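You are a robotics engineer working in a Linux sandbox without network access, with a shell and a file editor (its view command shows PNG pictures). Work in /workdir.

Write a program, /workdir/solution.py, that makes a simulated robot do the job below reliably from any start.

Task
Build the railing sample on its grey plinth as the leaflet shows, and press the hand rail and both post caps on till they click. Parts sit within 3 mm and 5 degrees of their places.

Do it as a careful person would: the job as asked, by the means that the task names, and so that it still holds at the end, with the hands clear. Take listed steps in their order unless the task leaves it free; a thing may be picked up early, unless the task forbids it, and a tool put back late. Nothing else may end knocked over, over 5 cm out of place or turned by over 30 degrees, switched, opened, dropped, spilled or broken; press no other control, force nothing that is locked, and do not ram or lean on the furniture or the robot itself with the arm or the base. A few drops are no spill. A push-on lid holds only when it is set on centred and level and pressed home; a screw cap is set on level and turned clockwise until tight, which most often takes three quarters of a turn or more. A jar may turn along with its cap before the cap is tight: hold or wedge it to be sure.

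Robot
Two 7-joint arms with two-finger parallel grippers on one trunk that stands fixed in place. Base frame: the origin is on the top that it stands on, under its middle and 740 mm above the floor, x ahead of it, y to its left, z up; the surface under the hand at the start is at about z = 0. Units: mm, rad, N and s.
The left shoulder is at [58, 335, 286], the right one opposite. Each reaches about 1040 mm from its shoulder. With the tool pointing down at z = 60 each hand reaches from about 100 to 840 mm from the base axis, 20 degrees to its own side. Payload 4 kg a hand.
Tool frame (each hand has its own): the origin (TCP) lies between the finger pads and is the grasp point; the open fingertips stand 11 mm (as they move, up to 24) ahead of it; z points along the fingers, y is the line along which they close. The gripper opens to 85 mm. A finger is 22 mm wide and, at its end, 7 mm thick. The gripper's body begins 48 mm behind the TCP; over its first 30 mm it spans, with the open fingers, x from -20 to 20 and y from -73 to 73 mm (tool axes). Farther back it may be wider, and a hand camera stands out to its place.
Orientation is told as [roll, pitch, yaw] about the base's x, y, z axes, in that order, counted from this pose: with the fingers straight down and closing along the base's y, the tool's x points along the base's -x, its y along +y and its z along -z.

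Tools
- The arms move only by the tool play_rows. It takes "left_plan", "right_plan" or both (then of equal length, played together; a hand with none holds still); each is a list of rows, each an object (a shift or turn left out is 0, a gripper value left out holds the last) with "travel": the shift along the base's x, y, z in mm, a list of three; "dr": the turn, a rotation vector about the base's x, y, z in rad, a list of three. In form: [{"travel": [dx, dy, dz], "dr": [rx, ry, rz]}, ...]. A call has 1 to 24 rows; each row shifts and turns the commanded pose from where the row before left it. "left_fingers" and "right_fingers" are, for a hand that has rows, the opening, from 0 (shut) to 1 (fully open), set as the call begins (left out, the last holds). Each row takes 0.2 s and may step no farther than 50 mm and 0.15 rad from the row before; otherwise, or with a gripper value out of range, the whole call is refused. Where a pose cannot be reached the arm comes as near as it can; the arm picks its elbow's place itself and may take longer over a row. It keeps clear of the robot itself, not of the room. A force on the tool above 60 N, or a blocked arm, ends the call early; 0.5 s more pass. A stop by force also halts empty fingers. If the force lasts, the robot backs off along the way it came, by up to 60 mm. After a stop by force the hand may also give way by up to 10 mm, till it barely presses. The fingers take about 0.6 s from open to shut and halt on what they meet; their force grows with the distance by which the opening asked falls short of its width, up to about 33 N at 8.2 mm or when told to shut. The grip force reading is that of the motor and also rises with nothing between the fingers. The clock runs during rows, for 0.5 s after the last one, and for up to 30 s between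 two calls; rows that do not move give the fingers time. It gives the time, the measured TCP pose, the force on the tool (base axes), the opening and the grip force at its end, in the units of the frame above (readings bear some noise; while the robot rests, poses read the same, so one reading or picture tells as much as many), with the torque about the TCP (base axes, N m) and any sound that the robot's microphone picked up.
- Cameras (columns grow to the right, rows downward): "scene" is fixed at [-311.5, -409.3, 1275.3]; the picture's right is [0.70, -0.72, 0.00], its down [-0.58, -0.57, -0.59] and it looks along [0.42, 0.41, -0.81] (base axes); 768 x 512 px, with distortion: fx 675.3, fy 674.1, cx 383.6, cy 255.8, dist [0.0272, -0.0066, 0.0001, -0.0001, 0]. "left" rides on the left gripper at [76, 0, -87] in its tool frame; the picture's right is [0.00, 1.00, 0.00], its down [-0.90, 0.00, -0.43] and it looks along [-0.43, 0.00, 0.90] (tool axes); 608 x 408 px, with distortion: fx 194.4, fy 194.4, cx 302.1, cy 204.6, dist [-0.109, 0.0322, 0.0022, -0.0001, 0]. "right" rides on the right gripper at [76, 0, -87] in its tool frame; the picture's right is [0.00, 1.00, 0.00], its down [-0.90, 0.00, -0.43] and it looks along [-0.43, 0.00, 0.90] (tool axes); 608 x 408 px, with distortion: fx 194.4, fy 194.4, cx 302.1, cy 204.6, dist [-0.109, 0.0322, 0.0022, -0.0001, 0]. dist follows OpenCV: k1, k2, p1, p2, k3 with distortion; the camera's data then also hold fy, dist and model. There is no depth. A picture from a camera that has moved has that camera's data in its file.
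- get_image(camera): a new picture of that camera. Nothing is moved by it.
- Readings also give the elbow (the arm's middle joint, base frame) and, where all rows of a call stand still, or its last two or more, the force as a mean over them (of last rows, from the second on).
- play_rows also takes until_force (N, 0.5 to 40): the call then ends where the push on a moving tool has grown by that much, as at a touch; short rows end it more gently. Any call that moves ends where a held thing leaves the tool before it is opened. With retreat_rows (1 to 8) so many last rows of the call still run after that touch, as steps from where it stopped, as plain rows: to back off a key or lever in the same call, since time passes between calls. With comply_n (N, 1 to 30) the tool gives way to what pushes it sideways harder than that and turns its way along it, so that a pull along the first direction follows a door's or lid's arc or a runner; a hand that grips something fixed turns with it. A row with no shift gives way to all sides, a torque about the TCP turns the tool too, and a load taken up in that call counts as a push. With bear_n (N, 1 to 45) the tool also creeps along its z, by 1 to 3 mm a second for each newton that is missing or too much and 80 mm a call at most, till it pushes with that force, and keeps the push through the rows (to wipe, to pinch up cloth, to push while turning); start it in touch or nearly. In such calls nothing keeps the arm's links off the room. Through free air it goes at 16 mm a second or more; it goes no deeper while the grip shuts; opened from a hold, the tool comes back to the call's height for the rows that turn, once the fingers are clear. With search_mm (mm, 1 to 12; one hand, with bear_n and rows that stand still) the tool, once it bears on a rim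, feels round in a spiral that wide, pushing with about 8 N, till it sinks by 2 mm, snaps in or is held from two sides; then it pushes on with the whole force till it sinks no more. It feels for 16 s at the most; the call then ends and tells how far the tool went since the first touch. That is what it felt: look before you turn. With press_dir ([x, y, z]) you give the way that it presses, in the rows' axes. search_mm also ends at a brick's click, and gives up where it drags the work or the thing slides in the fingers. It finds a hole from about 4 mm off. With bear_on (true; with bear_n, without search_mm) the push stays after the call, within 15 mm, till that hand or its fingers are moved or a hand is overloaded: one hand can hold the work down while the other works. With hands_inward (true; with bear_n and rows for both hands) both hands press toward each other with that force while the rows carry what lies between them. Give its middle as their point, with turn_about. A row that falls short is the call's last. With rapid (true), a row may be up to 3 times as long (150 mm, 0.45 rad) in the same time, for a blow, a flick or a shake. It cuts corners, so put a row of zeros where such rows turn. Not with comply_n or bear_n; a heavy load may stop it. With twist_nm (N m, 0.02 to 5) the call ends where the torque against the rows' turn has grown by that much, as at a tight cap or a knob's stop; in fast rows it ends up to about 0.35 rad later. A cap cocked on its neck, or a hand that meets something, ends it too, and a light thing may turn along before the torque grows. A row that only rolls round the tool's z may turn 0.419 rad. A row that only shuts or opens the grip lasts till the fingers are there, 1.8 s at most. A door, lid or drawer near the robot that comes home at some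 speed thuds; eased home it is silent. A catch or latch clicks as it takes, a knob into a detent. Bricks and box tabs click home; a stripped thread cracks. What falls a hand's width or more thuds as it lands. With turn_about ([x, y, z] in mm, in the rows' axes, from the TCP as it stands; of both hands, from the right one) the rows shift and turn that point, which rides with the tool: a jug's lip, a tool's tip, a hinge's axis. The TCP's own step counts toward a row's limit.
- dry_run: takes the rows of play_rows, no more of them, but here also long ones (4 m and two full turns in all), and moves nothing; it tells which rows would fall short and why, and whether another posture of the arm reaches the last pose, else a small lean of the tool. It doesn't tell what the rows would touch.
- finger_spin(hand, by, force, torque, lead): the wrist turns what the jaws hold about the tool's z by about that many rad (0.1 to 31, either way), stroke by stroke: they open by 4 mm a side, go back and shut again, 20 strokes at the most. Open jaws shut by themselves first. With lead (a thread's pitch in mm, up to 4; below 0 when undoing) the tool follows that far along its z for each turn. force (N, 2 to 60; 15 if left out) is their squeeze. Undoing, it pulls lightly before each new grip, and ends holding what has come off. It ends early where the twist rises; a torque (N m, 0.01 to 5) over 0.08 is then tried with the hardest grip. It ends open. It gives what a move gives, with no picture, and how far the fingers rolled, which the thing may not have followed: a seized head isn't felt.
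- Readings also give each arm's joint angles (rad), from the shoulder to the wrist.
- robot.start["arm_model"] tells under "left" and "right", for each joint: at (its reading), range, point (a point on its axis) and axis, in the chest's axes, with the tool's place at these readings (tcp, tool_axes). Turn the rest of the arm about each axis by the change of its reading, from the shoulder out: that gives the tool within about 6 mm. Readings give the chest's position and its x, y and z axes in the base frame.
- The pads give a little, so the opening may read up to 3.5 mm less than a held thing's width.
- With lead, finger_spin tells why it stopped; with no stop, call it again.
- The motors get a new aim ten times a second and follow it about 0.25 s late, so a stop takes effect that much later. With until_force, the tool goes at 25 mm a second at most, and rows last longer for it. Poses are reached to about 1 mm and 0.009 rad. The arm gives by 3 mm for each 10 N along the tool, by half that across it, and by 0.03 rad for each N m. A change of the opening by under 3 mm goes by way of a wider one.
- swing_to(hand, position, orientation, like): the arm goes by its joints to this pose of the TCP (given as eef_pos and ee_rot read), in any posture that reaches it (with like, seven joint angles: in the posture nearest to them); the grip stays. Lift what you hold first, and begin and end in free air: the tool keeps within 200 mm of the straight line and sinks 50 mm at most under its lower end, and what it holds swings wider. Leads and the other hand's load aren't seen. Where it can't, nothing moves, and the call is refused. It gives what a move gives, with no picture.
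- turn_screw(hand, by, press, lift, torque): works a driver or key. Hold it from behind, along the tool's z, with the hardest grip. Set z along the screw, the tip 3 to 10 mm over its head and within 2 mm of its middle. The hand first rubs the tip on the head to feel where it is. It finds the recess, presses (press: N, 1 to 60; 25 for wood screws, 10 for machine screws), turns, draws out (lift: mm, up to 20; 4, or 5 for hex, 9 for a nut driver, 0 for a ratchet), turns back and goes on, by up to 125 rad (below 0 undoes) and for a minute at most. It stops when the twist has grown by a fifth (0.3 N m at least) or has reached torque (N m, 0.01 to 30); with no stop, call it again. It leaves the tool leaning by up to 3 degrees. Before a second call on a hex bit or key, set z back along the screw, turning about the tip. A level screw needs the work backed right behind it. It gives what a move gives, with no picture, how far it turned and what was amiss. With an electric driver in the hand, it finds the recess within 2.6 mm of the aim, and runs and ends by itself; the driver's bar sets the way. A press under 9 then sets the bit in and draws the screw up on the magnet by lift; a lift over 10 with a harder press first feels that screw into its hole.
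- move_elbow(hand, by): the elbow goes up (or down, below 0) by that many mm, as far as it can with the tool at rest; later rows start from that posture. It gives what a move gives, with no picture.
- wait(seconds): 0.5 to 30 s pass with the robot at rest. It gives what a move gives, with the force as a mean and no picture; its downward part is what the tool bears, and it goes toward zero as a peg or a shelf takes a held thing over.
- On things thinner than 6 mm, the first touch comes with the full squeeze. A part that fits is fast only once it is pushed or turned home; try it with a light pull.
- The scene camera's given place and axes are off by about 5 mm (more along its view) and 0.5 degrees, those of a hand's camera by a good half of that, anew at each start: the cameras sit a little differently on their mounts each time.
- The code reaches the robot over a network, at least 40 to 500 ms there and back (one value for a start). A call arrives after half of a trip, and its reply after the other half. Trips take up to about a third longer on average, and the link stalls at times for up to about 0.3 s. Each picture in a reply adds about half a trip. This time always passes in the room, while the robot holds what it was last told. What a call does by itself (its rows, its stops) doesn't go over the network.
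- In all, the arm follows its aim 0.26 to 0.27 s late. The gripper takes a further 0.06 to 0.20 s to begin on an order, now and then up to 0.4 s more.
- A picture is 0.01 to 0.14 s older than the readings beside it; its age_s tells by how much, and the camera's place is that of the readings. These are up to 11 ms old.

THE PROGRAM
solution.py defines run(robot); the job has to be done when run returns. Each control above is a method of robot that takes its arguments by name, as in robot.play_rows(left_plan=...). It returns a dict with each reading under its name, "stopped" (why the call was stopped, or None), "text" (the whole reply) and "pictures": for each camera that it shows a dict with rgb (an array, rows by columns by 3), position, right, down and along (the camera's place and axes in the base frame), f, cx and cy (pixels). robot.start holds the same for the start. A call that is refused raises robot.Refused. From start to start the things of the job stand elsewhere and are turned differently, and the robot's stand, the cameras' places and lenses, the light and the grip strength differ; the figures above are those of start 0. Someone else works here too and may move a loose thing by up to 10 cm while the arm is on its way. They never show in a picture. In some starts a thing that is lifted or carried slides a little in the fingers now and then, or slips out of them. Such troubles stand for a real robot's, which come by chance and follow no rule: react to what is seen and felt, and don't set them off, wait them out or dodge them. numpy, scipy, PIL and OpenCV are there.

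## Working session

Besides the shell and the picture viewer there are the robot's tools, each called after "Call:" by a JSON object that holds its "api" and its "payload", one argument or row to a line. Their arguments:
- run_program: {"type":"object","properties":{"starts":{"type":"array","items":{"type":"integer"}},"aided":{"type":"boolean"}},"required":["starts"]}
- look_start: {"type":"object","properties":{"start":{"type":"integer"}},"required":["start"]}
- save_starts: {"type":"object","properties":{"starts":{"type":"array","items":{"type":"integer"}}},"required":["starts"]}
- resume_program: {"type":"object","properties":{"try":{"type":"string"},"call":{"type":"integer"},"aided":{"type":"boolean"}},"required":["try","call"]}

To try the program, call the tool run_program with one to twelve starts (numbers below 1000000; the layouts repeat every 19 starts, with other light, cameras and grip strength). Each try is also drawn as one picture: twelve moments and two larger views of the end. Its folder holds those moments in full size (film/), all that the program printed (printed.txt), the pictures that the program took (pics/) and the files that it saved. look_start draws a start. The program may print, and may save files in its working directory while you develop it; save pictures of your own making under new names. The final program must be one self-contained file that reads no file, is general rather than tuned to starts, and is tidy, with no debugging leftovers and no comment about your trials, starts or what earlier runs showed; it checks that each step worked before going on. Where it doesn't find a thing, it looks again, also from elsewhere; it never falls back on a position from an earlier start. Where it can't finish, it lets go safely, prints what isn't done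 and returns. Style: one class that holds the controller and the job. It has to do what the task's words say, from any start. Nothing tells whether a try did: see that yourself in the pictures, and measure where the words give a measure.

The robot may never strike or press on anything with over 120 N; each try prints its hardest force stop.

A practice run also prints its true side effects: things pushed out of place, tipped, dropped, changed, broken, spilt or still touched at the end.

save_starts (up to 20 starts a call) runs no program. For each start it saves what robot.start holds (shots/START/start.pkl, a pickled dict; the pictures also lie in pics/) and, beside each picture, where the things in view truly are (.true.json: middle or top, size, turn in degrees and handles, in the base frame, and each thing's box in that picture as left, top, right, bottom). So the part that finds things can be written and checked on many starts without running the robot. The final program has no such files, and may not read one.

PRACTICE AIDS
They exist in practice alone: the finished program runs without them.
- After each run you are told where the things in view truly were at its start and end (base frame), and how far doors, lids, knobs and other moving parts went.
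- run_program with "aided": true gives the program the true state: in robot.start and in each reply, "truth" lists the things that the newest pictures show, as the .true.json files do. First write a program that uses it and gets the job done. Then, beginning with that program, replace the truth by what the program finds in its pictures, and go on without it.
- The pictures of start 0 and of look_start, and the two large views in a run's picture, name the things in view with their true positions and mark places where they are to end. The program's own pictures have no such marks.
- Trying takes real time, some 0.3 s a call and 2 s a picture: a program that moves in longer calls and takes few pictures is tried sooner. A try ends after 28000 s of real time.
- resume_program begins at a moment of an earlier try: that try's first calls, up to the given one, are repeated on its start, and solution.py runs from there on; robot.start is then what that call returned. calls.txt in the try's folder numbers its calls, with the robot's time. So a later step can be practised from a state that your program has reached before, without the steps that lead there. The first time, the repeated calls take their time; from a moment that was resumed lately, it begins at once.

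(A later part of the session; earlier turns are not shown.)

```bash
cd /workdir && cat src/h_plan.py src/i_handle.py
```

```text
    # ------------------------------------------------------------------------ choosing hand and grasp

    def postures(self, hand, tools):
        """The joint angles at these tool poses, or None if the arm cannot go through them in one posture."""
        chain = []
        for tool in tools:
            chain.append(arm_angles(self.shoulder[hand], tool))
            if chain[-1] is None or np.abs(chain[-1] - chain[-2:][0]).max() > 1.2:
                return None
        return chain

    def leg(self, hand, tools):
        """The tool's poses down to a grasp or a seat, with their cost; None if the arm cannot reach them."""
        chain = self.postures(hand, tools + [raised(tools[-1], 60)])
        if chain is None:
            return None
        crowding = max(0, 300 - math.dist(tools[-1][:2, 3], self.shoulder[other_hand(hand)][:2])) / 30
        failures = sum(distance(tools[-1], tool) < 15 and np.linalg.norm(turn_between(tools[-1], tool)) < 0.15
                       for tool in self.failed)
        return SimpleNamespace(tools=tools, chain=chain, cost=max(map(strain, chain)) + crowding + 3 * failures,
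                               opening=None, squeeze=None)

    def finger_room(self, hand, leg, thing):
        """The widest opening with which the hand can pass along a leg, and the cost of the squeeze."""
        obstacles, width = self.obstacles(hand, but=[thing], other_arm=False), HOLDS[thing.kind][0]
        for path in (leg.tools[-1:], poses_between(leg.tools + [raised(leg.tools[-1], 60)], 12)):
            chain = self.postures(hand, path)
            if chain is None or self.gap(hand, chain, hand_boxes(width + 1), obstacles) < 2:
                return None, math.inf
        for slack, cost in ((8, 0), (5, 0.5), (3.5, 1.5), (2.5, 3)):
            if self.gap(hand, chain, hand_boxes(width + 2 * slack), obstacles) > 2:
                return width + 2 * slack, cost
        return None, math.inf

    def options(self, hand, things, seats):
        """All the ways in which this hand can reach one of the things, and then one of the seats."""
        legs = {}
        for thing in things:
            frames = [thing.pose @ change for change in symmetries(thing.kind)]
            for cost, grasp in grasps_of(thing.kind, max(frame[2, 2] for frame in frames) > 0.9):
                picks = []
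                for frame in frames:
                    tool = frame @ grasp
                    if tool[2, 2] < -0.3 and abs(tool[2, 1]) < 0.25:
                        key = (tool.round(2) + 0.0).tobytes()
                        if key not in legs:
                            legs[key] = self.leg(hand, [raised(tool, 40), tool])
                        picks += [(frame, legs[key])] if legs[key] else []
                for n, (seat, way) in enumerate((seat, way) for seat in seats for way in seat.ways if picks):
                    key = (n, grasp.tobytes())
                    if key not in legs:
                        legs[key] = self.leg(hand, [over_seat(seat, *step) @ grasp for step in way + [(0, 0)]])
                    put = legs[key]
                    for frame, pick in picks if put else ():
                        swings = np.abs(np.diff([self.angles(hand), pick.chain[0], put.chain[0]], axis=0)).max(1).sum()
                        yield SimpleNamespace(hand=hand, thing=thing, frame=frame, grasp=grasp, pick=pick, put=put,
                                              seat=seat, way=way, cost=cost + pick.cost + put.cost + 0.3 * swings
                                              + 0.5 * self.parked[hand])

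    def plan(self, things, seats):
        """The best choice of part, seat, hand and grasp, or None if there is none."""
        options = [option for hand in HANDS for option in self.options(hand, things, seats)]
        best, lowest = None, math.inf
        for option in sorted(options, key=lambda option: option.cost):
            hand, cost = option.hand, option.cost
            if cost >= lowest:
                break
            for leg in (option.pick, option.put):
                if cost < lowest and leg.squeeze is None:
                    leg.opening, leg.squeeze = self.finger_room(hand, leg, option.thing)
                cost += leg.squeeze or 0
            if cost < lowest:
                option.room = grown(np.vstack([arm_and_hand(self.shoulder[hand], angles)
                                               for angles in option.pick.chain + option.put.chain]), 20)
                if self.parking(other_hand(hand), option.room) is not None:
                    best, lowest = option, cost
        return best

    def spare_seats(self, thing, near):
        """Free places to put a part down for the time being, nearest first: for each, its seats in all turns."""
        boxes = np.vstack([self.room[1:], self.clutter, MAST[:3], *self.base.values(), boxes_of(self.others(thing))])
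        if thing.kind == "baluster":
            holes = [new_seat("baluster", rack, pose((k * RACK_PITCH, 0, RACK_FLOOR)), (22,), False)
                     for rack in self.all_of("rack") for k in range(-3, 4)]
            yield [hole for hole in holes if all(distance(hole.pose, other.pose) > 10 for other in self.others(thing))]
            return
        table, turns = SimpleNamespace(kind="table", pose=np.eye(4)), thing.shape.turns
        spots = np.mgrid[150:self.far_x - 80:60, -500:self.far_y - 100:60].reshape(2, -1).T
        for rest in [np.eye(4)] + [rest for rest in fallen_poses(thing.kind) if rest[2, 2] > thing.pose[2, 2] + 0.5]:
            found = 0
            for spot in sorted(spots, key=lambda spot: math.dist(spot, near)):
                places = [pose((*spot, 0), yaw=k * math.pi / 4) @ rest for k in range(8 // turns if rest[2, 2] > 0.5 else 8)]
                places = [place for place in places if clearance(placed(thing.shape.boxes, place), boxes) > 25]
                if places and found < 12:
                    found += 1
                    yield [new_seat(thing.kind, table, place, (0,), False) for place in places]

    def plan_stopover(self, things, seats):
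        """A plan to put a part down where, and how, one of the hands can take it on to its seat."""
        for thing in things:
            here = thing.pose
            for spares in self.spare_seats(thing, (here[:2, 3] + seats[0].pose[:2, 3]) / 2):
                useful = []
                for spare in spares:
                    thing.pose = spare.pose
                    useful += [spare] if spare.pose[2, 2] < 0.5 or self.plan([thing], seats) else []
                thing.pose = here
                plan = self.plan([thing], useful)
                if plan:
                    return plan
        return None

    def plan_put_down(self):
        """A plan to put the held part down as it is held."""
        hand, thing, grasp = self.hand, self.held, inverse(self.in_hand)
        for spares in self.spare_seats(thing, thing.pose[:2, 3]):
            for spare in sorted(spares, key=lambda spare: np.linalg.norm(turn_between(thing.pose, spare.pose))):
                for change in symmetries(thing.kind):
                    seat = changed(spare, pose=spare.pose @ change, offset=spare.offset @ change)
                    put = self.leg(hand, [over_seat(seat, *step) @ grasp for step in seat.ways[0] + [(0, 0)]])
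                    if put:
                        put.opening, _ = self.finger_room(hand, put, thing)
                    if put and put.opening:
                        return SimpleNamespace(hand=hand, seat=seat, way=seat.ways[0], put=put)
        return None

    def hover(self, hand, tool):
        """The lowest pose over this one from which the hand, with its load, can swing away freely."""
        carried, obstacles = self.carried(hand), self.obstacles(hand)
        best = tool
        for rise in range(0, 260, 20):
            chain = self.postures(hand, [tool, raised(tool, rise)])
            if chain is None:
                break
            best = raised(tool, rise)
            if self.gap(hand, chain[1:], carried, obstacles) > MARGIN:
                break
        return best

    def approach(self, hand, tool):
        """Swing to a free pose over this one, and come straight down to it."""
        above = self.hover(hand, tool)
        angles = arm_angles(self.shoulder[hand], above)
        if angles is None:
            raise Trouble("the place is out of reach")
        self.travel(hand, angles)
        if above[2, 3] > tool[2, 3]:
            self.settle(hand, tool)

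    def bring(self, goal):
        """Carry the held part to a pose: level, slowly and low if there is such a way, else by swings."""
        hand, thing, grasp = self.hand, self.held, inverse(self.in_hand)
        carried, obstacles = self.carried(hand), self.obstacles(hand)
        there, track = arm_angles(self.shoulder[hand], goal @ grasp), None
        spin = turn_between(thing.pose, goal)
        if there is not None and math.dist(thing.pose[2, :3], goal[2, :3]) < 0.1:
            roll = (there - self.angles(hand)) @ [1, 0, 0, 0, 0, 0, -1]
            track = low_track(self.aim[hand] @ self.in_hand, goal, roll + wrap(spin[2] - roll), placed(carried, grasp),
                              thing.shape.boxes, obstacles, lambda at: arm_angles(self.shoulder[hand], at @ grasp))
        chain = track and self.postures(hand, poses_between([at @ grasp for at in track[1:-1]], 15))
        if chain and self.gap(hand, chain, carried, obstacles) > 4:
            self.follow(hand, [at @ grasp for at in track[1:]])
        else:
            self.withdraw(hand, 15)
            self.approach(hand, goal @ grasp)

    def withdraw(self, hand, rise):
        """Go straight up by at least that much, till the hand and its load are in free air."""
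        if self.slide(hand, self.hover(hand, raised(self.tool(hand), rise)), step=12):
            raise Trouble(f"the {hand} hand was stopped on its way up")

    # ------------------------------------------------------------------------ picking up

    def pick_up(self, plan):
        """Look at the part from over it, grip it and lift it off."""
        hand, thing, grasp, width = plan.hand, plan.thing, plan.grasp, HOLDS[plan.thing.kind][0]
        thing.pose = plan.frame
        self.fingers(hand, plan.pick.opening)
        tips = heights_of(placed(finger_boxes(plan.pick.opening), thing.pose @ grasp))[0]
        clear = min(heights_of(boxes_of([thing]))[1] - tips, 45) + 8
        self.approach(hand, raised(thing.pose @ grasp, clear + (70 if "rail" in thing.kind else 6)))
        racked = thing.kind == "baluster" and thing.pose[2, 2] > 0.9
        found = self.fit(thing, self.snap(hand), (4, 4, 0.01, 1e-4, 1e-4, 1e-4) if racked else ON_TABLE,
                         self.others(thing))
        if found is None:
            self.lose(thing)
            raise Trouble(f"the {thing.kind} is not where it was")
        thing.pose, tool = found, found @ grasp
        self.settle(hand, raised(tool, clear))
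        if (self.slide(hand, tool, step=4, until_force=5) or self.force(hand) > 4
                or abs(self.fingers(hand, 0) - width) > 2.5):
            self.lose(thing)
            self.fingers(hand, plan.pick.opening)
            raise Trouble(f"the fingers did not get round the {thing.kind}")
        in_hand, axes = inverse(self.tool(hand)) @ thing.pose, inverse(grasp)[:3, :3]
        axes = turn((0, Rotation.from_matrix(in_hand[:3, :3] @ axes.T).as_rotvec()[1], 0)) @ axes
        self.held, self.in_hand = thing, pose(in_hand[:3, 3] * (1, 0, 1), axes)
        self.gripped = self.seen_in_hand(self.snap(hand))
        if self.slide(hand, raised(self.aim[hand], 14), step=4, until_force=15):
            raise Trouble(f"the {thing.kind} cannot be lifted")

    def seen_in_hand(self, view):
        """The held part's pose in the tool's frame as the view shows it, or None."""
        tool, thing = self.tool(self.hand), self.held
        found = self.fit(thing, view, (4, 0.5, 4, 0.01, 0.15, 0.01), self.others(thing), tool[:3, :3], (10, 6, 4, 2.5, 2))
        return None if found is None else inverse(tool) @ found

    def check_hold(self, view):
        """See whether the part has slid in the fingers since it was gripped, and allow for it."""
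        now, inner = self.seen_in_hand(view), self.held.shape.inner
        if now is not None:
            before = self.in_hand if self.gripped is None else self.gripped
            if np.linalg.norm(apply(now, inner) - apply(before, inner), axis=1).max() > 1.5:
                self.in_hand, self.gripped = now @ inverse(before) @ self.in_hand, now
                self.held.pose = self.tool(self.hand) @ self.in_hand

    # ------------------------------------------------------------------------ setting on

    def take_aim(self, seat):
        """Look at the held part and at what it is to be set on."""
        view, host = self.snap(self.hand), seat.host
        self.check_hold(view)
        if seat.final:
            self.follow_build(view)
        if host.kind not in ("table", "plinth"):
            doubt = (1, 1, 0.1, 0.002, 0.002, 0.01) if seat.final else ON_TABLE
            found = self.fit(host, view, doubt, self.others(host), reaches=(3, 2, 2))
            host.pose = host.pose if found is None else found
        seat.pose = host.pose @ seat.offset

    def shift_part(self, goal, step, force):
        """Move the held part towards a pose; tell whether it met that much resistance."""
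        return self.slide(self.hand, goal @ inverse(self.in_hand), step, until_force=force)

    def height_over(self, seat):
        return self.held.pose[2, 3] - seat.pose[2, 3]

    def lower(self, seat):
        """Bring the held part down till it bears, slowly wherever it has to enter."""
        stages = [(seat.entries[0] - 10, 2), (seat.entries[-1] + 5, 5)] * (len(seat.entries) > 1)
        for height, step in [stage for stage in stages if stage[0] < self.height_over(seat) - 2] + [(-6, 2)]:
            if self.shift_part(over_seat(seat, height), step, 5):
                break

    def probe(self, seat):
        """Try round about the place where the held part is blocked; tell whether it has found its way on."""
        blocked, aimed = self.height_over(seat), seat.pose
        ring = [(1, 0), (-1, 0), (0, 1), (0, -1), (0.7, 0.7), (-0.7, -0.7), (0.7, -0.7), (-0.7, 0.7)]
        for radius, (x, y) in itertools.product((1.3, 2.6), ring):
            seat.pose = aimed @ pose((radius * x, radius * y, 0))
            self.shift_part(over_seat(seat, blocked + 2.5), 1.5, 4)
            self.shift_part(over_seat(seat, blocked - 6), 1.5, 5)
            if self.height_over(seat) < blocked - 2.5:
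                return True
        seat.pose = aimed
        return False

    def press_home(self, seat):
        """Push the held part home: lightly, or harder and harder till it clicks; tell whether it is home."""
        clicks, snaps = self.clicks, seat.final and self.held.kind in SNAPPING
        for force in (15, 25, 38) if snaps else (10,):
            if self.clicks == clicks:
                self.shift_part(over_seat(seat, -force / 2 - 6), 1.5, force)
        return self.clicks > clicks or not snaps

    def insert(self, seat):
        """Set the held part on from just over its seat, and push it home; tell whether it got there."""
        self.settle(self.hand, over_seat(seat, seat.entries[0] + 5) @ inverse(self.in_hand))
        clicks = self.clicks
        for _ in range(3):
            self.lower(seat)
            if self.height_over(seat) < (5 if self.held.kind in SNAPPING else 2.5):
                return self.press_home(seat) or self.clicks > clicks
            if not self.probe(seat):
                break
        return False

    def set_on(self, plan):
        """Carry the held part to its seat, set it on, let go, and see that it stays there."""
        hand, thing, seat, way = plan.hand, self.held, plan.seat, plan.way
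        if math.dist(thing.pose[:2, 3], seat.pose[:2, 3]) < 10:
            self.shift_part(over_seat(seat, *way[-1]), 5, 8)
        else:
            self.bring(over_seat(seat, *way[0]))
        for _ in range(3):
            if len(way) > 1 and self.height_over(seat) > way[1][0] + 20:
                self.shift_part(over_seat(seat, *way[1]), 6, 4)
            self.take_aim(seat)
            if not any(self.shift_part(over_seat(seat, *step), 4, 4) for step in way[1:]) and self.insert(seat):
                break
            for step in way[:0:-1] or way:
                self.shift_part(over_seat(seat, *step), 5, 8)
        else:
            self.shift_part(over_seat(seat, *way[0]), 6, 8)
            raise Trouble(f"the {thing.kind} does not go on")
        self.held = None
        self.fingers(hand, plan.put.opening)
        self.withdraw(hand, 60)
        found = self.fit(thing, self.snap(hand), (2, 2, 2, 0.02, 0.02, 0.05), self.others(thing))
        if found is None:
            self.lose(thing)
            raise Trouble(f"the {thing.kind} did not stay where it was set")
        thing.pose, thing.built = seat.host.pose @ seat.offset, seat.final

    # ------------------------------------------------------------------------ the job

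    def open_seats(self, kind):
        """The seats for this kind of part that are ready and still empty."""
        seats = [new_seat(kind, host, pose((x, 0, z), yaw=yaw), entries, True)
                 for part, host_kind, places, entries in STEPS if part == kind for x, z, yaw in places
                 for host in self.all_of(host_kind) if host.built or host_kind == "plinth"]
        return [seat for seat in seats
                if not any(thing.built and distance(thing.pose, seat.pose) < 12 for thing in self.all_of(kind))]

    def carry(self, plan):
        """Do one plan, and remember the tool's pose at which it went wrong, if it does."""
        leg = plan.pick
        try:
            self.park(other_hand(plan.hand), plan.room)
            self.pick_up(plan)
            leg = plan.put
            self.set_on(plan)
        except Trouble:
            self.failed.append(leg.tools[-1])
            raise

    def recover(self):
        """Get the hand empty and clear, and find out how things stand."""
        if self.held is not None:
            plan = self.plan_put_down()
            if plan is None:
                raise Trouble(f"there is no room to put the {self.held.kind} down")
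            self.set_on(plan)
        self.withdraw(self.hand, 40)
        if self.doubtful:
            self.look_again()

    def add_part(self, kind):
        """Set one part of this kind on, or bring it to where it can be taken from."""
        things, seats = [thing for thing in self.all_of(kind) if not thing.built], self.open_seats(kind)
        if not things:
            raise Trouble(f"no {kind} is to be found")
        plan = self.plan(things, seats) or self.plan_stopover(things, seats)
        if plan is None:
            raise Trouble(f"no grasp suits the {kind}")
        self.carry(plan)

    def build(self):
        self.survey()
        for kind, *_ in STEPS:
            troubles, unsettled = 0, False
            while self.open_seats(kind):
                try:
                    if unsettled:
                        self.recover()
                    unsettled = False
                    self.add_part(kind)
                except Trouble as trouble:
                    troubles, unsettled = troubles + 1, True
                    if troubles > 6:
                        raise
                    print(f"Trying again: {trouble}.")
```

```bash
cd /workdir && cat src/c_vision.py src/d_find.py
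```

```text
# ---------------------------------------------------------------------------- fitting models to pictures

def project(view, points):
    """Pixels of base-frame points, the points in the camera's frame, and which are in the picture."""
    local = (points - view.camera[:3, 3]) @ view.camera[:3, :3]
    flat = local[..., :2] / np.maximum(local[..., 2:], 1.0)
    x, y = flat[..., 0], flat[..., 1]
    r2 = np.minimum(x * x + y * y, 9.0)
    k1, k2, p1, p2, k3 = view.dist
    gain = 1 + r2 * (k1 + r2 * (k2 + r2 * k3))
    bent = np.stack([x * gain + 2 * p1 * x * y + p2 * (r2 + 2 * x * x),
                     y * gain + 2 * p2 * x * y + p1 * (r2 + 2 * y * y)], -1)
    pixels = bent * view.focal + view.centre
    size = np.array(view.image.shape[1::-1])
    inside = (local[..., 2] > 20) & (pixels > 4).all(-1) & (pixels < size - 5).all(-1)
    return pixels, local, inside


def look_up(image, pixels):
    """Interpolated picture values at an array of pixels."""
    shape = pixels.shape[:-1]
    count = int(np.prod(shape))
    grid = np.zeros((count // 1024 + 1, 1024, 2), np.float32)
    grid.reshape(-1, 2)[:count] = pixels.reshape(-1, 2)
    values = cv2.remap(image, grid, None, cv2.INTER_LINEAR, borderMode=cv2.BORDER_REPLICATE)
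    return values.reshape((-1,) + image.shape[2:])[:count].reshape(shape + image.shape[2:])


def hidden(eye, points, boxes):
    """Which points lie behind one of the boxes as seen from the eye."""
    rays = points - eye
    lengths = np.linalg.norm(rays, axis=1)
    rays = rays / lengths[:, None]
    middle = unit(rays.mean(0))
    to_box = boxes[:, :3] - eye
    distance = np.linalg.norm(to_box, axis=1)
    radius = np.linalg.norm(boxes[:, 3:6], axis=1)
    spread = math.acos(min(1.0, (rays @ middle).min())) + np.arcsin(np.minimum(radius / distance, 1))
    near = (np.arccos(np.clip(unit(to_box) @ middle, -1, 1)) < spread) | (distance < radius)
    boxes = boxes[near & (distance - radius < lengths.max())]
    axes = boxes[:, 6:].reshape(-1, 3, 3)
    origin = np.einsum("bi,bij->bj", eye - boxes[:, :3], axes)[:, None]
    rate = 1 / (rays @ axes + 1e-9)
    half = np.maximum(boxes[:, None, 3:6] - 0.15, 0.01) * np.abs(rate)
    enter = (-origin * rate - half).max(-1)
    leave = (-origin * rate + half).min(-1)
    return ((enter < leave) & (leave > 0) & (enter < lengths - 0.8)).any(0)


def visible_edges(view, thing, boxes):
    """The model's edge points that the view should show, with their normals in the picture."""
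    shape, axes, eye = thing.shape, thing.pose[:3, :3], view.camera[:3, 3]
    to_eye = unit(apply(inverse(thing.pose), eye) - shape.points)
    facing = np.einsum("nfk,nk->nf", shape.normals, to_eye)
    outline = facing[:, 0] * facing[:, 1] < 0
    keep = np.flatnonzero(outline | (~shape.smooth & (facing.min(1) > 0)))
    points = apply(thing.pose, shape.points[keep])
    pixels, local, seen = project(view, points)
    if seen.any():
        seen[seen] = ~hidden(eye, points[seen], np.vstack([boxes, view.own_boxes]))
    keep, points, pixels, local = keep[seen], points[seen], pixels[seen], local[seen]
    slopes = np.stack([project(view, points + 0.1 * step)[0] - pixels for step in np.eye(3)], -1) * 10
    along = np.einsum("nij,nj->ni", slopes, shape.tangents[keep] @ axes.T)
    normals = unit(along[:, ::-1] * [1, -1])
    length = np.linalg.norm(along, axis=1) * shape.lengths[keep]
    return SimpleNamespace(index=keep, points=points, pixels=pixels, normals=normals, outline=outline[keep],
                           gradient=np.einsum("ni,nij->nj", normals, slopes),
                           weight=np.minimum(length / 4, 1.0), range=local[:, 2])


def match_edges(view, edges, reach):
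    """For each edge point the offset along its normal to the picture's edge, and that edge's strength."""
    steps = np.arange(-reach - 1.5, reach + 1.6, 0.5)
    line = edges.pixels[:, None] + edges.normals[:, None] * steps[:, None]
    side = edges.normals[:, None, ::-1] * [1.3, -1.3]
    profile = sum(look_up(view.image, line + k * side) for k in (-1, 0, 1)) / 3
    redness = 450 * (profile[..., :1] - profile[..., 1:2]) / (profile.sum(-1, keepdims=True) + 60)  # blind to shadows
    profile = np.concatenate([profile, redness], -1)
    change = np.linalg.norm(profile[:, 3:] - profile[:, :-3], axis=-1) / 1.5
    places = (steps[3:] + steps[:-3]) / 2
    inner = change[:, 1:-1]
    peak = (inner >= change[:, :-2]) & (inner > change[:, 2:])
    merit = peak * np.sqrt(inner) * np.exp(-0.5 * (places[1:-1] / (0.7 * reach)) ** 2)
    best, rows = merit.argmax(1) + 1, np.arange(len(change))
    before, top, after = (change[rows, best + k] for k in (-1, 0, 1))
    fine = 0.25 * (before - after) / np.minimum(before - 2 * top + after, -1e-6)
    return places[best] + np.clip(fine, -0.5, 0.5), top * peak[rows, best - 1]


def edge_weights(edges, offset, strength, reach):
    """Trust in each match: low for faint edges, far ones, and ones that crowd another model edge."""
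    across, along = (np.abs(way @ edges.pixels.T - (way * edges.pixels).sum(1, keepdims=True))
                     for way in (edges.normals, edges.normals[:, ::-1] * [1, -1]))
    rival = (across > 0.7) & (across < 3) & (along < 3) & (np.abs(edges.normals @ edges.normals.T) > 0.9)
    return (edges.weight * np.clip((strength - 1.5) / 8, 0, 1) * np.where(rival.any(1), 0.3, 1.0)
            / (1 + (offset / (0.3 * reach)) ** 2) ** 2)


def refine(things, views, others=(), reaches=(6, 4, 2.5, 2), mounts=None, jitter=(0.3, 0.001)):
    """Fit the things' poses to the views.

    thing.doubt holds the prior's deviations: three of shift and three of turn, along thing.doubt_axes.
    Each view may be off by the jitter.  With mounts, the cameras' seats on the hands are fitted too.
    """
    size = 6 * (len(things) + len(views) + len(HANDS))
    prior = np.zeros((size, size))
    for i, thing in enumerate(things):
        axes = np.kron(np.eye(2), thing.doubt_axes)
        prior[6 * i:6 * i + 6, 6 * i:6 * i + 6] = axes @ np.diag(np.power(thing.doubt, -2.0)) @ axes.T
    seat = (4.0, 0.01) if mounts else (1e-3, 1e-5)
    rest = np.r_[np.tile(np.repeat(jitter, 3), len(views)), np.tile(np.repeat(seat, 3), len(HANDS))]
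    prior[6 * len(things):, 6 * len(things):] = np.diag(rest ** -2.0)
    total = np.zeros(size)
    first = [view.camera for view in views]
    for reach in reaches:
        boxes = boxes_of([*things, *others])
        normal, pull = prior.copy(), -prior @ total
        for j, view in enumerate(views):
            for i, thing in enumerate(things):
                edges = visible_edges(view, thing, boxes)
                if len(edges.points) < 4:
                    continue
                span = max(2.0, reach * min(1.0, 200 / edges.range.mean()))
                offset, strength = match_edges(view, edges, span)
                weight = edge_weights(edges, offset, strength, span) * 2
                grad, axes = edges.gradient, view.camera[:3, :3]
                by_camera = -np.c_[grad @ axes, np.cross(edges.points - view.camera[:3, 3], grad) @ axes]
                rows = np.c_[grad, np.cross(edges.points - thing.pose[:3, 3], grad), by_camera, by_camera]
                slots = [i, len(things) + j, len(things) + len(views) + (view.hand == "right")]
                at = (6 * np.array(slots)[:, None] + np.arange(6)).ravel()
                normal[np.ix_(at, at)] += rows.T @ (rows * weight[:, None])
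                pull[at] += rows.T @ (weight * offset)
        step = np.linalg.solve(normal, pull)
        total += step
        for thing, move in zip(things, step.reshape(-1, 6)):
            thing.pose = nudged(thing.pose, move[:3], move[3:])
        shifts = [pose(move[:3], turn(move[3:])) for move in total.reshape(-1, 6)[len(things):]]
        seats = dict(zip(HANDS, shifts[len(views):]))
        for view, camera, shift in zip(views, first, shifts):
            view.camera = camera @ seats.get(view.hand, np.eye(4)) @ shift
    for view, camera in zip(views, first):
        view.camera = camera @ seats.get(view.hand, np.eye(4))
    for hand in mounts or ():
        mounts[hand] = mounts[hand] @ seats[hand]
    return total.reshape(-1, 6)



# ---------------------------------------------------------------------------- finding things on the table

def camera_pose(picture):
    left, _, right = np.linalg.svd(np.c_[picture["right"], picture["down"], picture["along"]])
    return pose(picture["position"], left @ right)


def table_colour(rgb):
    """The table is the greenest thing in any picture of the work."""
    colours = cv2.blur(rgb, (5, 5))[::3, ::3].reshape(-1, 3).astype(float)
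    greenness = colours[:, 1] / (colours[:, 0] + 0.3 * colours[:, 2] + 20)
    return np.median(colours[greenness > np.percentile(greenness, 85)], axis=0)


def is_table(colours):
    red, green, blue = np.moveaxis(colours, -1, 0) + 1
    return (green > 38) & (green < 170) & (red / green < 1.2 - green / 1000) & (np.abs(blue / green - 0.96) < 0.17)


def table_limits(views):
    """How far the table goes ahead and to the left, where the walls stand."""
    grid = np.mgrid[0:1500:5, -600:1500:5, 0:1].reshape(3, -1).T.astype(float)
    green = []
    for view in views:
        pixels, local, inside = project(view, grid)
        patches = ndimage.label(ndimage.binary_opening(is_table(cv2.blur(view.image, (3, 3))), np.ones((5, 5))))[0]
        mask = ((np.bincount(patches.ravel()) > 600)[patches] & (patches > 0)).astype(np.float32)
        sharp = np.linalg.norm(local, axis=1) < 4 * view.focal[0]
        green.append(grid[inside & sharp & (look_up(mask, pixels) > 0.5)])
    return np.percentile(np.vstack(green)[:, :2], 99.8, axis=0)


def unblocked(view, boxes):
    """The picture's pixels that show neither the robot nor one of the boxes."""
    height, width = view.image.shape[:2]
    pixels = np.mgrid[2.5:height:6, 2.5:width:6][::-1].transpose(1, 2, 0)
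    matrix = np.array([[view.focal[0], 0, view.centre[0]], [0, view.focal[1], view.centre[1]], [0, 0, 1]])
    flat = cv2.undistortPoints(pixels.reshape(-1, 1, 2), matrix, view.dist)[:, 0]
    far = apply(view.camera, np.c_[flat, np.ones(len(flat))] * 3000)
    boxes = np.vstack([view.own_boxes, grown(boxes, 4)])
    blocked = np.concatenate([hidden(view.camera[:3, 3], part, boxes) for part in np.array_split(far, 8)])
    return cv2.resize(1 - blocked.reshape(pixels.shape[:2]).astype(np.float32), (width, height))


def search_area(low, high):
    """A grid over the table: its first corner, and its numbers of rows and columns."""
    return (*low, *(4 * np.ceil((np.subtract(high, low)) / (4 * CELL)).astype(int)))


def uncovered(area, boxes):
    """The grid's cells that lie under none of the boxes."""
    mask = np.ones(area[2:], np.uint8)
    for corners in corners_of(boxes)[..., :2]:
        cv2.fillConvexPoly(mask, cv2.convexHull(np.round((corners - area[:2]) / CELL).astype(np.int32)[:, ::-1]), 0)
    return mask > 0


def plan_view(view, area, z):
    """The picture as it lies on the level plane at height z, and how sharply it shows each cell."""
    x0, y0, rows, columns = area
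    coarse = (np.mgrid[0:rows // 4, 0:columns // 4].transpose(1, 2, 0) * 4 + 1.5) * CELL + (x0, y0)
    points = np.dstack([coarse, np.full(coarse.shape[:2], z)])
    pixels, local, inside = project(view, points)
    distance = np.linalg.norm(local, axis=-1)
    sharpness = (view.focal[0] / distance) ** 2 * np.maximum(view.camera[2, 3] - z, 0) / distance
    weight = inside * np.minimum(sharpness, 1) ** 2 * (look_up(view.open, pixels) > 0.9)
    grid = cv2.resize(pixels.astype(np.float32), (columns, rows))
    weight = cv2.resize(cv2.erode(weight.astype(np.float32), np.ones((2, 2))), (columns, rows))
    return cv2.remap(view.image, grid, None, cv2.INTER_LINEAR), weight


def plan_maps(views, area, z):
    """What the views agree on at height z: edges (cosine and sine of twice their bearing), and bare table."""
    total, weights = np.zeros((3, *area[2:]), np.float32), 1e-4
    for view in views:
        image, weight = plan_view(view, area, z)
        gx, gy = (cv2.Sobel(image, cv2.CV_32F, dx, 1 - dx, scale=1 / (8 * CELL)) for dx in (0, 1))
        xx, yy, xy = (cv2.transform(product, np.ones((1, 3))) for product in (gx * gx, gy * gy, gx * gy))
        scale = 1 / (cv2.dilate(xx + yy, np.ones((3, 3))) + 15)
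        total += np.array([(xx - yy) * scale, 2 * xy * scale, is_table(image)]) * weight
        weights = weights + weight
    return np.array([cv2.GaussianBlur(part / weights, (0, 0), 0.7) for part in total])


def evenly(points, count):
    return points[np.unique(np.linspace(0, len(points) - 1, count).astype(int))]


def template(shape, rest):
    """Points on the edges that show from above with their bearings, points in the body, and points round it."""
    points, tangents, boxes = apply(rest, shape.points), shape.tangents @ rest[:3, :3].T, placed(shape.boxes, rest)
    facing = (shape.normals @ rest[:3, :3].T)[..., 2]
    keep = np.where(shape.smooth, facing[:, 0] * facing[:, 1] < 0, facing.max(1) > 0.3) & (np.abs(tangents[:, 2]) < 0.9)
    keep &= ~hidden(UP * 5000, points, boxes)
    edges = np.c_[points, np.arctan2(tangents[:, 1], tangents[:, 0]) + math.pi / 2][keep]
    low = points[points[:, 2] < points[:, 2].min() + 25, :2]
    half, middle = np.ptp(low, axis=0) / 2 + 7, (low.max(0) + low.min(0)) / 2
    steps = np.linspace(-0.8, 0.8, 5)
    ring = np.array([point for s in steps for e in (-1, 1) for point in ((s, e), (e, s))]) * half + middle
    return evenly(edges, 60), evenly(apply(rest, shape.inner), 21), np.c_[ring, np.zeros(len(ring))]


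def likely_places(shape, rest, maps_at, area, free, yaws, count):
    """The places on the table, with a yaw in the given range, that match the plan maps best."""
    edges, body, ring = template(shape, rest)
    points = np.vstack([edges[:, :3], body, ring])
    levels = np.where(points[:, 2] < 45, np.round(points[:, 2] / 4.5) * 4.5, np.round(points[:, 2] / 9) * 9)
    radius = np.linalg.norm(points[:, :2], axis=1).max()
    pad = int(radius / CELL) + 2
    maps = {z: np.pad(maps_at(z), ((0, 0), (pad, pad), (pad, pad))) for z in set(levels)}
    x0, y0, rows, columns = area
    best, best_yaw = np.zeros((2, rows, columns), np.float32)
    for yaw in np.linspace(*yaws, int((yaws[1] - yaws[0]) * radius / 5) + 2, endpoint=False):
        factors = np.zeros((len(points), 3))
        bearings = 2 * (edges[:, 3] + yaw)
        factors[:len(edges), :2] = np.c_[np.cos(bearings), np.sin(bearings)] / len(edges)
        factors[len(edges):, 2] = [-1 / len(body)] * len(body) + [0.4 / len(ring)] * len(ring)
        cells = np.round((points @ turn(UP * yaw).T)[:, :2] / CELL).astype(int) + pad
        score = np.zeros((rows, columns), np.float32)
        for n, channel in zip(*np.nonzero(factors)):
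            i, j = cells[n]
            cv2.scaleAdd(maps[levels[n]][channel, i:i + rows, j:j + columns], factors[n, channel], score, score)
        best_yaw[score > best] = yaw
        np.maximum(best, score, best)
    best *= free
    peaks = np.argwhere((best == ndimage.maximum_filter(best, 9)) & (best > 0.1))
    peaks = sorted(peaks, key=lambda cell: -best[tuple(cell)])[:count]
    return [pose((x0 + i * CELL, y0 + j * CELL, 0), yaw=best_yaw[i, j]) for i, j in peaks]


def evidence(thing, views, others):
    """How well the pictures bear a pose out.

    Gives the share of the edges that are there, the share of the body through which the table shows,
    the body's colour, and how much of the part could be seen.
    """
    boxes = boxes_of([thing, *others])
    inner = apply(thing.pose, thing.shape.inner)
    found, seen, colours, trust = 0.0, 1e-6, [np.zeros((1, 3))], [np.full(1, 1e-9)]
    for view in views:
        edges = visible_edges(view, thing, boxes)
        if len(edges.points) < 4:
            continue
        offset, strength = match_edges(view, edges, 3)
        weight = edges.weight * np.where(edges.outline, 1, 0.5) * (view.focal[0] / edges.range).clip(0, 1)
        found += weight @ (np.exp(-(offset / 1.3) ** 2) * np.clip(strength / 6 - 0.3, 0, 1))
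        seen += weight.sum()
        pixels, local, shown = project(view, inner)
        if shown.any():
            around = np.vstack([boxes[len(thing.shape.boxes):], view.own_boxes])
            shown[shown] = ~hidden(view.camera[:3, 3], inner[shown], around)
            colours.append(look_up(view.image, pixels[shown]))
            trust.append((view.focal[0] / local[shown, 2]).clip(0, 1) ** 2)
    colours, trust = np.vstack(colours), np.concatenate(trust)
    colour = np.average(colours, axis=0, weights=trust) + 1
    red, green, blue = np.log(colour / KIT[thing.kind][1])
    off_colour = math.hypot(green / 0.35, (red - green) / 0.07, (blue - green) / 0.09)
    gaps = np.average(is_table(colours), weights=trust)
    return SimpleNamespace(merit=found / seen - 0.5 * gaps - 0.15 * max(off_colour - 1.5, 0), seen=seen,
                           support=found / seen, gaps=gaps, colour=colour)


def clutter_boxes(views, area, free):
    """Boxes over all that stands on the free cells, as high as no view shows bare table through it."""
    top, standing = np.zeros(area[2:]), free
    for z, above in ((3, 30), (30, 60), (60, 110), (110, 180), (180, 290)):
        plans = [plan_view(view, area, z) for view in views]
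        if z == 3:
            standing = standing & np.any([weight > 0.002 for _, weight in plans], axis=0)
        bare = np.any([ndimage.binary_erosion(is_table(image)) & (weight > 0) for image, weight in plans], axis=0)
        standing = ndimage.binary_opening(standing & ~bare, np.ones((5, 5)))
        top[standing] = above
    boxes = []
    for i, j in itertools.product(range(0, area[2], 24), range(0, area[3], 24)):
        cells = np.argwhere(top[i:i + 24, j:j + 24]) + (i, j)
        if len(cells):
            half, middle = (np.ptp(cells, axis=0) + 1) * CELL / 2, (cells.max(0) + cells.min(0)) * CELL / 2 + area[:2]
            boxes.append(slab(0, top[i:i + 24, j:j + 24].max(), *half, at=middle))
    return np.reshape(boxes, (-1, 15))
```

```bash
cd /workdir && cat src/e_arm.py x_dev.py dv.py build.py mont.py
```

```text
# ---------------------------------------------------------------------------- the robot's shape and reach

UPPER_ARM, FOREARM, WRIST = 420.8, 314.4, 309.5
JOINT_SIGNS = {"left": np.array([-1, 1, 1, 1, 1, 1, 1]), "right": np.array([1, 1, -1, 1, -1, 1, -1])}
FLANGE = np.diag([-1.0, -1.0, 1.0])
HAND_BOXES = np.array([slab(-145, -78, 38, 45), slab(-120, -70, 21, 20, at=(79, 0)),
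                       slab(-145, -95, 25, 15, at=(55, 0)), slab(-180, -138, 25, 48, at=(62, 0)),
                       slab(-220, -140, 42, 46), slab(-WRIST - 45, -220, 42, 46)])


def other_hand(hand):
    return HANDS[hand == "left"]


def hand_boxes(opening):
    return np.vstack([HAND_BOXES, finger_boxes(opening)])


def beam(a, b, radius):
    """A box round the line from a to b."""
    along = unit(np.subtract(b, a))
    across = unit(np.cross(along, UP + [0.001, 0, 0]))
    axes = np.c_[across, np.cross(along, across), along]
    return np.r_[np.add(a, b) / 2, radius, radius, np.linalg.norm(np.subtract(b, a)) / 2, axes.ravel()]


def column(x, y, z0, z1, radius):
    """Three boxes that together fill an upright cylinder."""
    return np.vstack([placed([slab(z0, z1, radius * 0.93, radius * 0.54)], pose((x, y, 0), yaw=yaw))
                      for yaw in (0, math.pi / 3, -math.pi / 3)])


MAST = np.vstack([column(0, 0, 0, 100, 50), beam((0, 0, 110), (-165, -10, 745), 22),
                  slab(90, 125, 95, 26, at=(-18, 0)), slab(740, 950, 110, at=(-120, 0))])


def arm_angles(shoulder, tool):
    """The joint angles for a tool pose with the elbow at its highest, or None where there is no good posture."""
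    x, y, z = tool[:3, 3] - WRIST * tool[:3, 2] - shoulder
    span = math.sqrt(x * x + y * y + z * z)
    if not 251 < span < 728 or math.hypot(x, y) < 120:
        return None
    heading = math.atan2(y, x)
    bend = math.acos((span ** 2 - UPPER_ARM ** 2 - FOREARM ** 2) / (2 * UPPER_ARM * FOREARM))
    lift = math.atan2(math.hypot(x, y), z) - math.atan2(FOREARM * math.sin(bend), UPPER_ARM + FOREARM * math.cos(bend))
    m = (turn((0, 0, heading)) @ turn((0, lift + bend, 0))).T @ tool[:3, :3] @ FLANGE
    angles = np.array([heading, lift, 0, bend, math.atan2(m[1, 2], m[0, 2]), math.acos(min(1.0, max(-1.0, m[2, 2]))),
                       math.atan2(m[2, 1], -m[2, 0])])
    fine = abs(heading) < 2.9 and abs(angles[4]) < 2.4 and 0.1 < angles[5] < 1.95 and abs(angles[6]) < 2.9
    return angles if fine else None


def strain(angles):
    """How awkward a posture is: near a straight wrist, a straight elbow or a joint's limit."""
    return float(np.maximum([8 * (0.4 - angles[5]), 4 * (0.7 - angles[3]), 6 * (angles[3] - 2.35),
                             4 * (angles[5] - 1.75), abs(angles[4]) - 1.2, 2 * (abs(angles[6]) - 2.6)], 0).sum())


def upright_angles(shoulder, heading, radius, height, roll):
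    """The joint angles with the fingers straight down at this bearing, distance and height."""
    place = (shoulder[0] + radius * math.cos(heading), shoulder[1] + radius * math.sin(heading), height)
    return arm_angles(shoulder, pose(place, turn(UP * (heading + math.pi - np.clip(roll, -2.8, 2.8))) @ DOWN_AXES))


def arm_frames(shoulder, angles):
    """The elbow, the wrist and the tool's pose at these joint angles."""
    axes, place, stops = np.eye(3), shoulder, []
    for i, angle in enumerate(angles):
        axes = axes @ turn((0, angle, 0) if i % 2 else (0, 0, angle))
        if i % 2:
            place = place + axes[:, 2] * (UPPER_ARM, FOREARM, WRIST)[i // 2]
            stops.append(place)
    return stops[0], stops[1], pose(place, axes @ FLANGE)


def arm_boxes(shoulder, angles):
    """The upper arm and the forearm, with room for the elbow to wander."""
    elbow, wrist, _ = arm_frames(shoulder, angles)
    return np.array([beam(shoulder + 0.2 * (elbow - shoulder), elbow + 0.1 * (elbow - shoulder), 58),
                     beam(elbow, wrist + 0.12 * (wrist - elbow), 52)])


def arm_and_hand(shoulder, angles):
    return np.vstack([arm_boxes(shoulder, angles), placed(hand_boxes(OPEN), arm_frames(shoulder, angles)[2])])


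def clearance(first, second, enough=30.0):
    """The smallest gap between two sets of boxes, below zero where they overlap, at most `enough`."""
    def extent(boxes):
        return np.einsum("nij,nj->ni", np.abs(boxes[:, 6:].reshape(-1, 3, 3)), boxes[:, 3:6])

    if not len(first) or not len(second):
        return enough
    near = (np.abs(first[:, None, :3] - second[:, :3]) < extent(first)[:, None] + extent(second) + enough).all(-1)
    if not near.any():
        return enough
    i, j = np.nonzero(near)
    a, b = first[i], second[j]
    axes_a, axes_b = a[:, 6:].reshape(-1, 3, 3), b[:, 6:].reshape(-1, 3, 3)
    rows_a, rows_b = axes_a.transpose(0, 2, 1), axes_b.transpose(0, 2, 1)
    crossed = np.cross(rows_a[:, :, None], rows_b[:, None]).reshape(-1, 9, 3)
    crossed = np.where(np.linalg.norm(crossed, axis=-1, keepdims=True) > 1e-3, unit(crossed), rows_a[:, :1])
    tests = np.concatenate([rows_a, rows_b, crossed], 1)
    gaps = (np.abs(tests @ (b - a)[:, :3, None]) - np.abs(tests @ axes_a) @ a[:, 3:6, None]
            - np.abs(tests @ axes_b) @ b[:, 3:6, None])
    return min(enough, float(gaps.max(1).min()))



# ---------------------------------------------------------------------------- carrying a part low

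def relief(boxes, corner, size, underside=False):
    """A map in cells of 5 mm: the highest top of the boxes over each cell, or their lowest underside."""
    out = np.full(size, np.inf if underside else 0, np.float32)
    corners = corners_of(boxes)
    levels = corners[..., 2].min(1) if underside else corners[..., 2].max(1)
    for k in np.argsort(-levels if underside else levels):
        hull = cv2.convexHull(np.round((corners[k, :, 1::-1] - corner[::-1]) / 5 * 16).astype(np.int32))
        cv2.fillConvexPoly(out, hull, float(levels[k]), shift=4)
    return out


def low_track(start, goal, spin, load, part, obstacles, posture):
    """A part's poses from start to goal, as low as they can be, and over bare table where that is not far round.

    load holds the boxes of hand and part in the part's frame; posture gives the joint angles for a part's pose.
    """
    line = (goal - start)[:2, 3]
    steps, turns = max(1, round(np.linalg.norm(line) / 25)), math.ceil(abs(spin) / 0.25)
    ahead, aside = line / steps, unit(line[::-1] * [1, -1]) * 25
    corner, span = start[:2, 3] - 2000, 72
    tops = cv2.dilate(relief(obstacles[corners_of(obstacles)[..., 2].min(1) < 280], corner, (800, 800)),
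                      cv2.getStructuringElement(cv2.MORPH_ELLIPSE, (5, 5)))

    @functools.cache
    def undersides(k):
        frames = [pose(axes=turn(UP * spin * share) @ start[:3, :3])
                  for share in np.clip((k + np.array([-0.5, 0, 0.5])) / max(turns, 1), 0, 1)]
        return [relief(np.vstack([placed(boxes, frame) for frame in frames]), np.full(2, -5 * span),
                       (2 * span + 1,) * 2, underside=True) for boxes in (load, grown(part, 20))]

    @functools.cache
    def stop(i, j, k):
        place = start[:2, 3] + i * ahead + j * aside
        row, column = np.round((place - corner) / 5).astype(int)
        below = tops[row - span:row + span + 1, column - span:column + span + 1]
        hand, landing = undersides(k)
        at = pose((*place, (below - hand).max() + 14), turn(UP * spin * k / max(turns, 1)) @ start[:3, :3])
        return at, posture(at), 1 + at[2, 3] / 50 + 3 * (below[landing < np.inf].max() > 0)

    queue, before, end = [(0.0, 0.0, (0, 0, 0), None)], {}, (steps, 0, turns)
    while queue and end not in before:
        _, spent, node, last = heapq.heappop(queue)
        at, angles, risk = stop(*node)
        if node in before or angles is None or (last and np.abs(angles - stop(*last)[1]).max() > 1):
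            continue
        before[node] = last
        for move in itertools.product((-1, 0, 1), (-1, 0, 1), (0, 1)):
            i, j, k = onward = tuple(a + b for a, b in zip(node, move))
            if onward not in before and -4 <= i <= steps + 4 and abs(j) <= 8 and k <= turns:
                there, _, next_risk = stop(*onward)
                cost = spent + 25 * math.hypot(*move) * max(risk, next_risk) + abs(there[2, 3] - at[2, 3])
                heapq.heappush(queue, (cost + 32 * math.dist(onward, end), cost, onward, node))
    if end not in before:
        return None
    chain = [end]
    while before[chain[-1]]:
        chain.append(before[chain[-1]])
    track = [stop(*node)[0] for node in reversed(chain)]
    heights = ndimage.maximum_filter1d([at[2, 3] for at in track], 3)
    return [start] + [raised(at, height - at[2, 3]) for at, height in zip(track, heights)] + [goal]
import pickle,time,traceback,os
np.set_printoptions(precision=1,suppress=True,linewidth=220)
RESUME=None
LOG=None
def log(*a):
    print(*a,file=LOG); LOG.flush()
def vec(v): return '('+' '.join(f'{x:.1f}' for x in v)+')'
def rel(a,b):
    d=inverse(a)@b; return vec(d[:3,3])+vec(np.degrees(Rotation.from_matrix(d[:3,:3]).as_rotvec()))
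class Dev(RailingBuilder):
    n=0
    def call(self,control,**a):
        self.n+=1; robot=self.robot; outer=self
        class R:
            Refused=robot.Refused
            def __getattr__(s,name):
                def f(**a):
                    try: r=getattr(robot,name)(**a)
                    except robot.Refused as e: log(f'  #{outer.n} REFUSED',name,str(e)[:100],a.get('position')); raise
                    outer.note(name,a,r); return r
                return f
        self.robot=R()
        try: return super().call(control,**a)
        finally: self.robot=robot
    def note(self,control,a,r):
        h=a.get('hand') or a.get('camera') or ('left' if 'left_plan' in a else 'right')
        if control=='get_image': return
        extra={k.replace('until_force','uf').replace(h+'_',''):(round(v*85) if 'fingers' in k else v) for k,v in a.items() if 'plan' not in k and k not in('hand','position','orientation','like','press_dir')}
        if h+'_plan' in a and 'fingers' not in extra: extra['d']=vec(np.sum([x.get('travel',[0,0,0]) for x in a[h+'_plan']],0))
        known=[k for k in r if k!='text']
        notes=[l[:170] for l in r['text'].split('\n') if (l.split(':')[0] not in known or 'click' in l or 'thud' in l or 'sound' in l) and not l.startswith('stopped')]
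        st=(r['stopped'] or ''); st='TOUCH' if 'as much as was asked' in st else st.split('): ')[-1][:90]
        log(f"  #{self.n} {r['clock']:.0f}s {'sw' if control=='swing_to' else ''} {h[0]}",' '.join(f'{k}={v}' for k,v in extra.items()),'>',vec(r[h+'_eef_pos']),'F'+vec(r[h+'_contact_force']),'w',r[h+'_width'],st,*notes)
    def fit(self,thing,view,doubt,others,*a,**k):
        r=super().fit(thing,view,doubt,others,*a,**k); t=changed(thing,pose=thing.pose if r is None else r); e=evidence(t,[view],others)
        log(f'  #{self.n} fit',thing.kind,'FAILED' if r is None else rel(thing.pose,r),f'sup {e.support:.2f} gaps {e.gaps:.2f} seen {e.seen:.0f}')
        self.pics.append((self.n,thing.kind,view.camera,view.own_boxes,[(t.kind,t.pose)]+[(x.kind,x.pose) for x in self.things if x is not thing]))
        return r
    def save(self):
        d={k:v for k,v in vars(self).items() if k not in('robot','views','pics','state')}
        d['state']={k:v for k,v in self.state.items() if k not in('pictures','truth')}
        pickle.dump(d,open(f'state_{self.n}.pkl','wb'))
    def all_found(self):
        log('MISSING',self.missing()); return super().all_found()
    def survey(self):
        if RESUME: return
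        super().survey(); log('SURVEY',[(t.kind,t.pose[:2,3].round(1).tolist(),round(math.degrees(yaw_of(t.pose)),1)) for t in self.things if t.kind!='baluster'],len(self.clutter),'cpu',time.process_time())
    def look_again(self):
        old=list(self.things); log(f'LOOK #{self.n}',np.array(self.doubtful).round().tolist()); self.save(); super().look_again()
        log('FOUND',[(t.kind,vec(t.pose[:3,3]),vec(t.pose[:3,2])) for t in self.things if not any(t is o for o in old)])
    def find(self,kinds,views,area,least=0.45,fallen=False):
        if fallen: pickle.dump(([changed(v,image=v.image.clip(0,255).astype(np.uint8),open=None) for v in views],area,self.things),open(f'look_{self.n}.pkl','wb'))
        return super().find(kinds,views,area,least,fallen)
    def withdraw(self,hand,rise):
        if self.held is not None: log('SWINGCARRY',self.held.kind)
        return super().withdraw(hand,rise)
    def probe(self,seat):
        a=seat.pose; h=self.height_over(seat); r=super().probe(seat); log(f'PROBE #{self.n} {self.held.kind} at {h:.1f}',r,rel(a,seat.pose)); return r
    def check_hold(self,view):
        a=self.in_hand; g=self.gripped; super().check_hold(view)
        if self.in_hand is not a: log(f'SLID #{self.n}',self.held.kind,rel(a,self.in_hand))
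    def carry(self,plan):
        self.save(); z=plan.grasp[:3,2]
        log(f'PICK #{self.n}',plan.thing.kind,plan.hand,vec(plan.thing.pose[:3,3]),'pitch',round(math.copysign(math.acos(max(-1,min(1,-z[2]))),plan.grasp[2,0]),2),'open',plan.pick.opening,plan.put.opening,'to',vec(plan.seat.pose[:3,3]),f'cost {plan.cost:.1f} cpu',round(time.process_time()))
        try: super().carry(plan)
        except Trouble as e: log(f'TROUBLE #{self.n}',e,'at',vec(self.tool(self.hand)[:3,3])); raise
    def insert(self,seat):
        r=super().insert(seat); log(f'INSERT #{self.n}',self.held.kind,r,rel(seat.pose,self.held.pose),'clicks',self.clicks); return r
def run(robot):
    global LOG
    LOG=open('log.txt','w')
    if RESUME:
        b=Dev.__new__(Dev); vars(b).update(pickle.load(open(RESUME,'rb'))); b.robot=robot
        for t in b.things: t.shape=SHAPES[t.kind]
    else: b=Dev(robot)
    b.pics=[]
    try: b.build()
    except Exception as e: log(traceback.format_exc()); print('ERR',e)
    pickle.dump(b.pics,open('fits.pkl','wb'))
    print('built',sum(t.built for t in b.things),'cpu',round(time.process_time()))
import core
from core import *
import pickle,sys,time,json,functools,geo
from mont import mont
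np.set_printoptions(precision=2,suppress=True,linewidth=200)
class Fake:
    class Refused(Exception): pass
    def __init__(s,i): s.start=geo.st(i%19); s.n=0; s.t=0
def loadv(n,run='007'):
    V,fx,fy=pickle.load(open(f'runs/{run}_start{n}/views.pkl','rb'))
    for v in V:
        im=v.image.astype(np.float32); v.image=im*(100/np.median(im[is_table(im)],0)).astype(np.float32)
    return V,fx,fy
def draw(view,things,sc=1,crop=None):
    im=cv2.resize(view.image[:,:,::-1].clip(0,255).astype(np.uint8),None,fx=sc,fy=sc,interpolation=cv2.INTER_CUBIC)
    boxes=boxes_of(things)
    for t in things:
        e=visible_edges(view,t,boxes)
        for u in e.pixels: cv2.circle(im,tuple(((u+.5)*sc*16-8).astype(int)),12,(0,0,255),-1,cv2.LINE_AA,4)
    if crop: im=im[crop[1]*sc:crop[3]*sc,crop[0]*sc:crop[2]*sc]
    return im
NAMES={'post skirt':'skirt','post sleeve':'sleeve','foot block':'block','amber post light':'light','thick bottom rail':'bottom rail','silver top rail':'top rail'}
def truth_err(i,things):
    out=[]
    for t in json.load(open(f'/workdir/shots/{i%19}/pics/000_scene.true.json'))['things']:
        k=NAMES.get(t['name'])
        if not k: continue
        c=[(np.linalg.norm(apply(x.pose,[7 if k=='sleeve' else 0,0,0])[:2]-t['centre'][:2]),math.degrees(wrap(yaw_of(x.pose)-math.radians(t['yaw']),2*math.pi/x.shape.turns))) for x in things if x.kind==k]
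        d,a=min(c) if c else (999,0)
        out.append((k,round(d,1),round(a)))
    return out
import glob,os
def picview(path,camera=None,own=None):
    j=json.load(open(path[:-4]+'.json')); rgb=cv2.imread(path)[:,:,::-1].copy()
    im=rgb*(100/table_colour(rgb)); t=im[::2,::2][is_table(im[::2,::2])]
    if len(t)>1500: im*=100/np.median(t,0)
    return SimpleNamespace(hand=path.split('_')[-1][:-4],camera=camera_pose(j) if camera is None else camera,image=im.astype(np.float32),own_boxes=np.zeros((0,15)) if own is None else own,dist=np.array(j['dist']),focal=np.array([j['f'],j['fy']]),centre=np.array([j['cx'],j['cy']]))
def fitviews(run):
    F=pickle.load(open(f'runs/{run}/fits.pkl','rb')); P=[(p,np.array(json.load(open(p[:-4]+'.json'))['position'])) for p in sorted(glob.glob(f'runs/{run}/pics/*.png')) if 'scene' not in p]
    out=[]
    for n,kind,cam,own,T in F:
        c=[(np.linalg.norm(x-cam[:3,3]),abs(int(os.path.basename(p)[:3])-n),p) for p,x in P]
        p=min(c)[2]
        out.append((n,kind,picview(p,cam,own),[new_thing(k,a) for k,a in T]))
    return out
def loadb(path):
    b=RailingBuilder.__new__(RailingBuilder); vars(b).update(pickle.load(open(path,'rb')))
    for t in b.things: t.shape=SHAPES[t.kind]
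    return b
def callviews(run,b,n0,n1,width=44):
    out=[]
    for p in sorted(glob.glob(f'runs/{run}/pics/*.png')):
        if 'scene' in p: continue
        out.append(p)
    return out
import sys,glob
parts=sorted(glob.glob('/workdir/src/*.py'))
s=''.join(open(p).read() for p in parts)
open('/workdir/core.py','w').write(s)
if len(sys.argv)>1: s+='\n\n'+open(sys.argv[1]).read()
open('/workdir/solution.py','w').write(s)
import sys,cv2,numpy as np
def mont(ims,cols,out,scale=1):
    ims=[cv2.resize(i,None,fx=scale,fy=scale,interpolation=cv2.INTER_CUBIC if scale>1 else cv2.INTER_AREA) for i in ims]
    h=max(i.shape[0] for i in ims); w=max(i.shape[1] for i in ims)
    rows=(len(ims)+cols-1)//cols
    M=np.zeros((rows*h,cols*w,3),np.uint8)
    for k,i in enumerate(ims): M[k//cols*h:k//cols*h+i.shape[0],k%cols*w:k%cols*w+i.shape[1]]=i
    cv2.imwrite(out,M)
if __name__=='__main__':
    mont([cv2.imread(f) for f in sys.argv[3:]],int(sys.argv[1]),'/workdir/v/m.png',float(sys.argv[2]))
```

```bash
cd /workdir && python build.py x_dev.py && cp -r src src_v3
```

```text
(no output)
```

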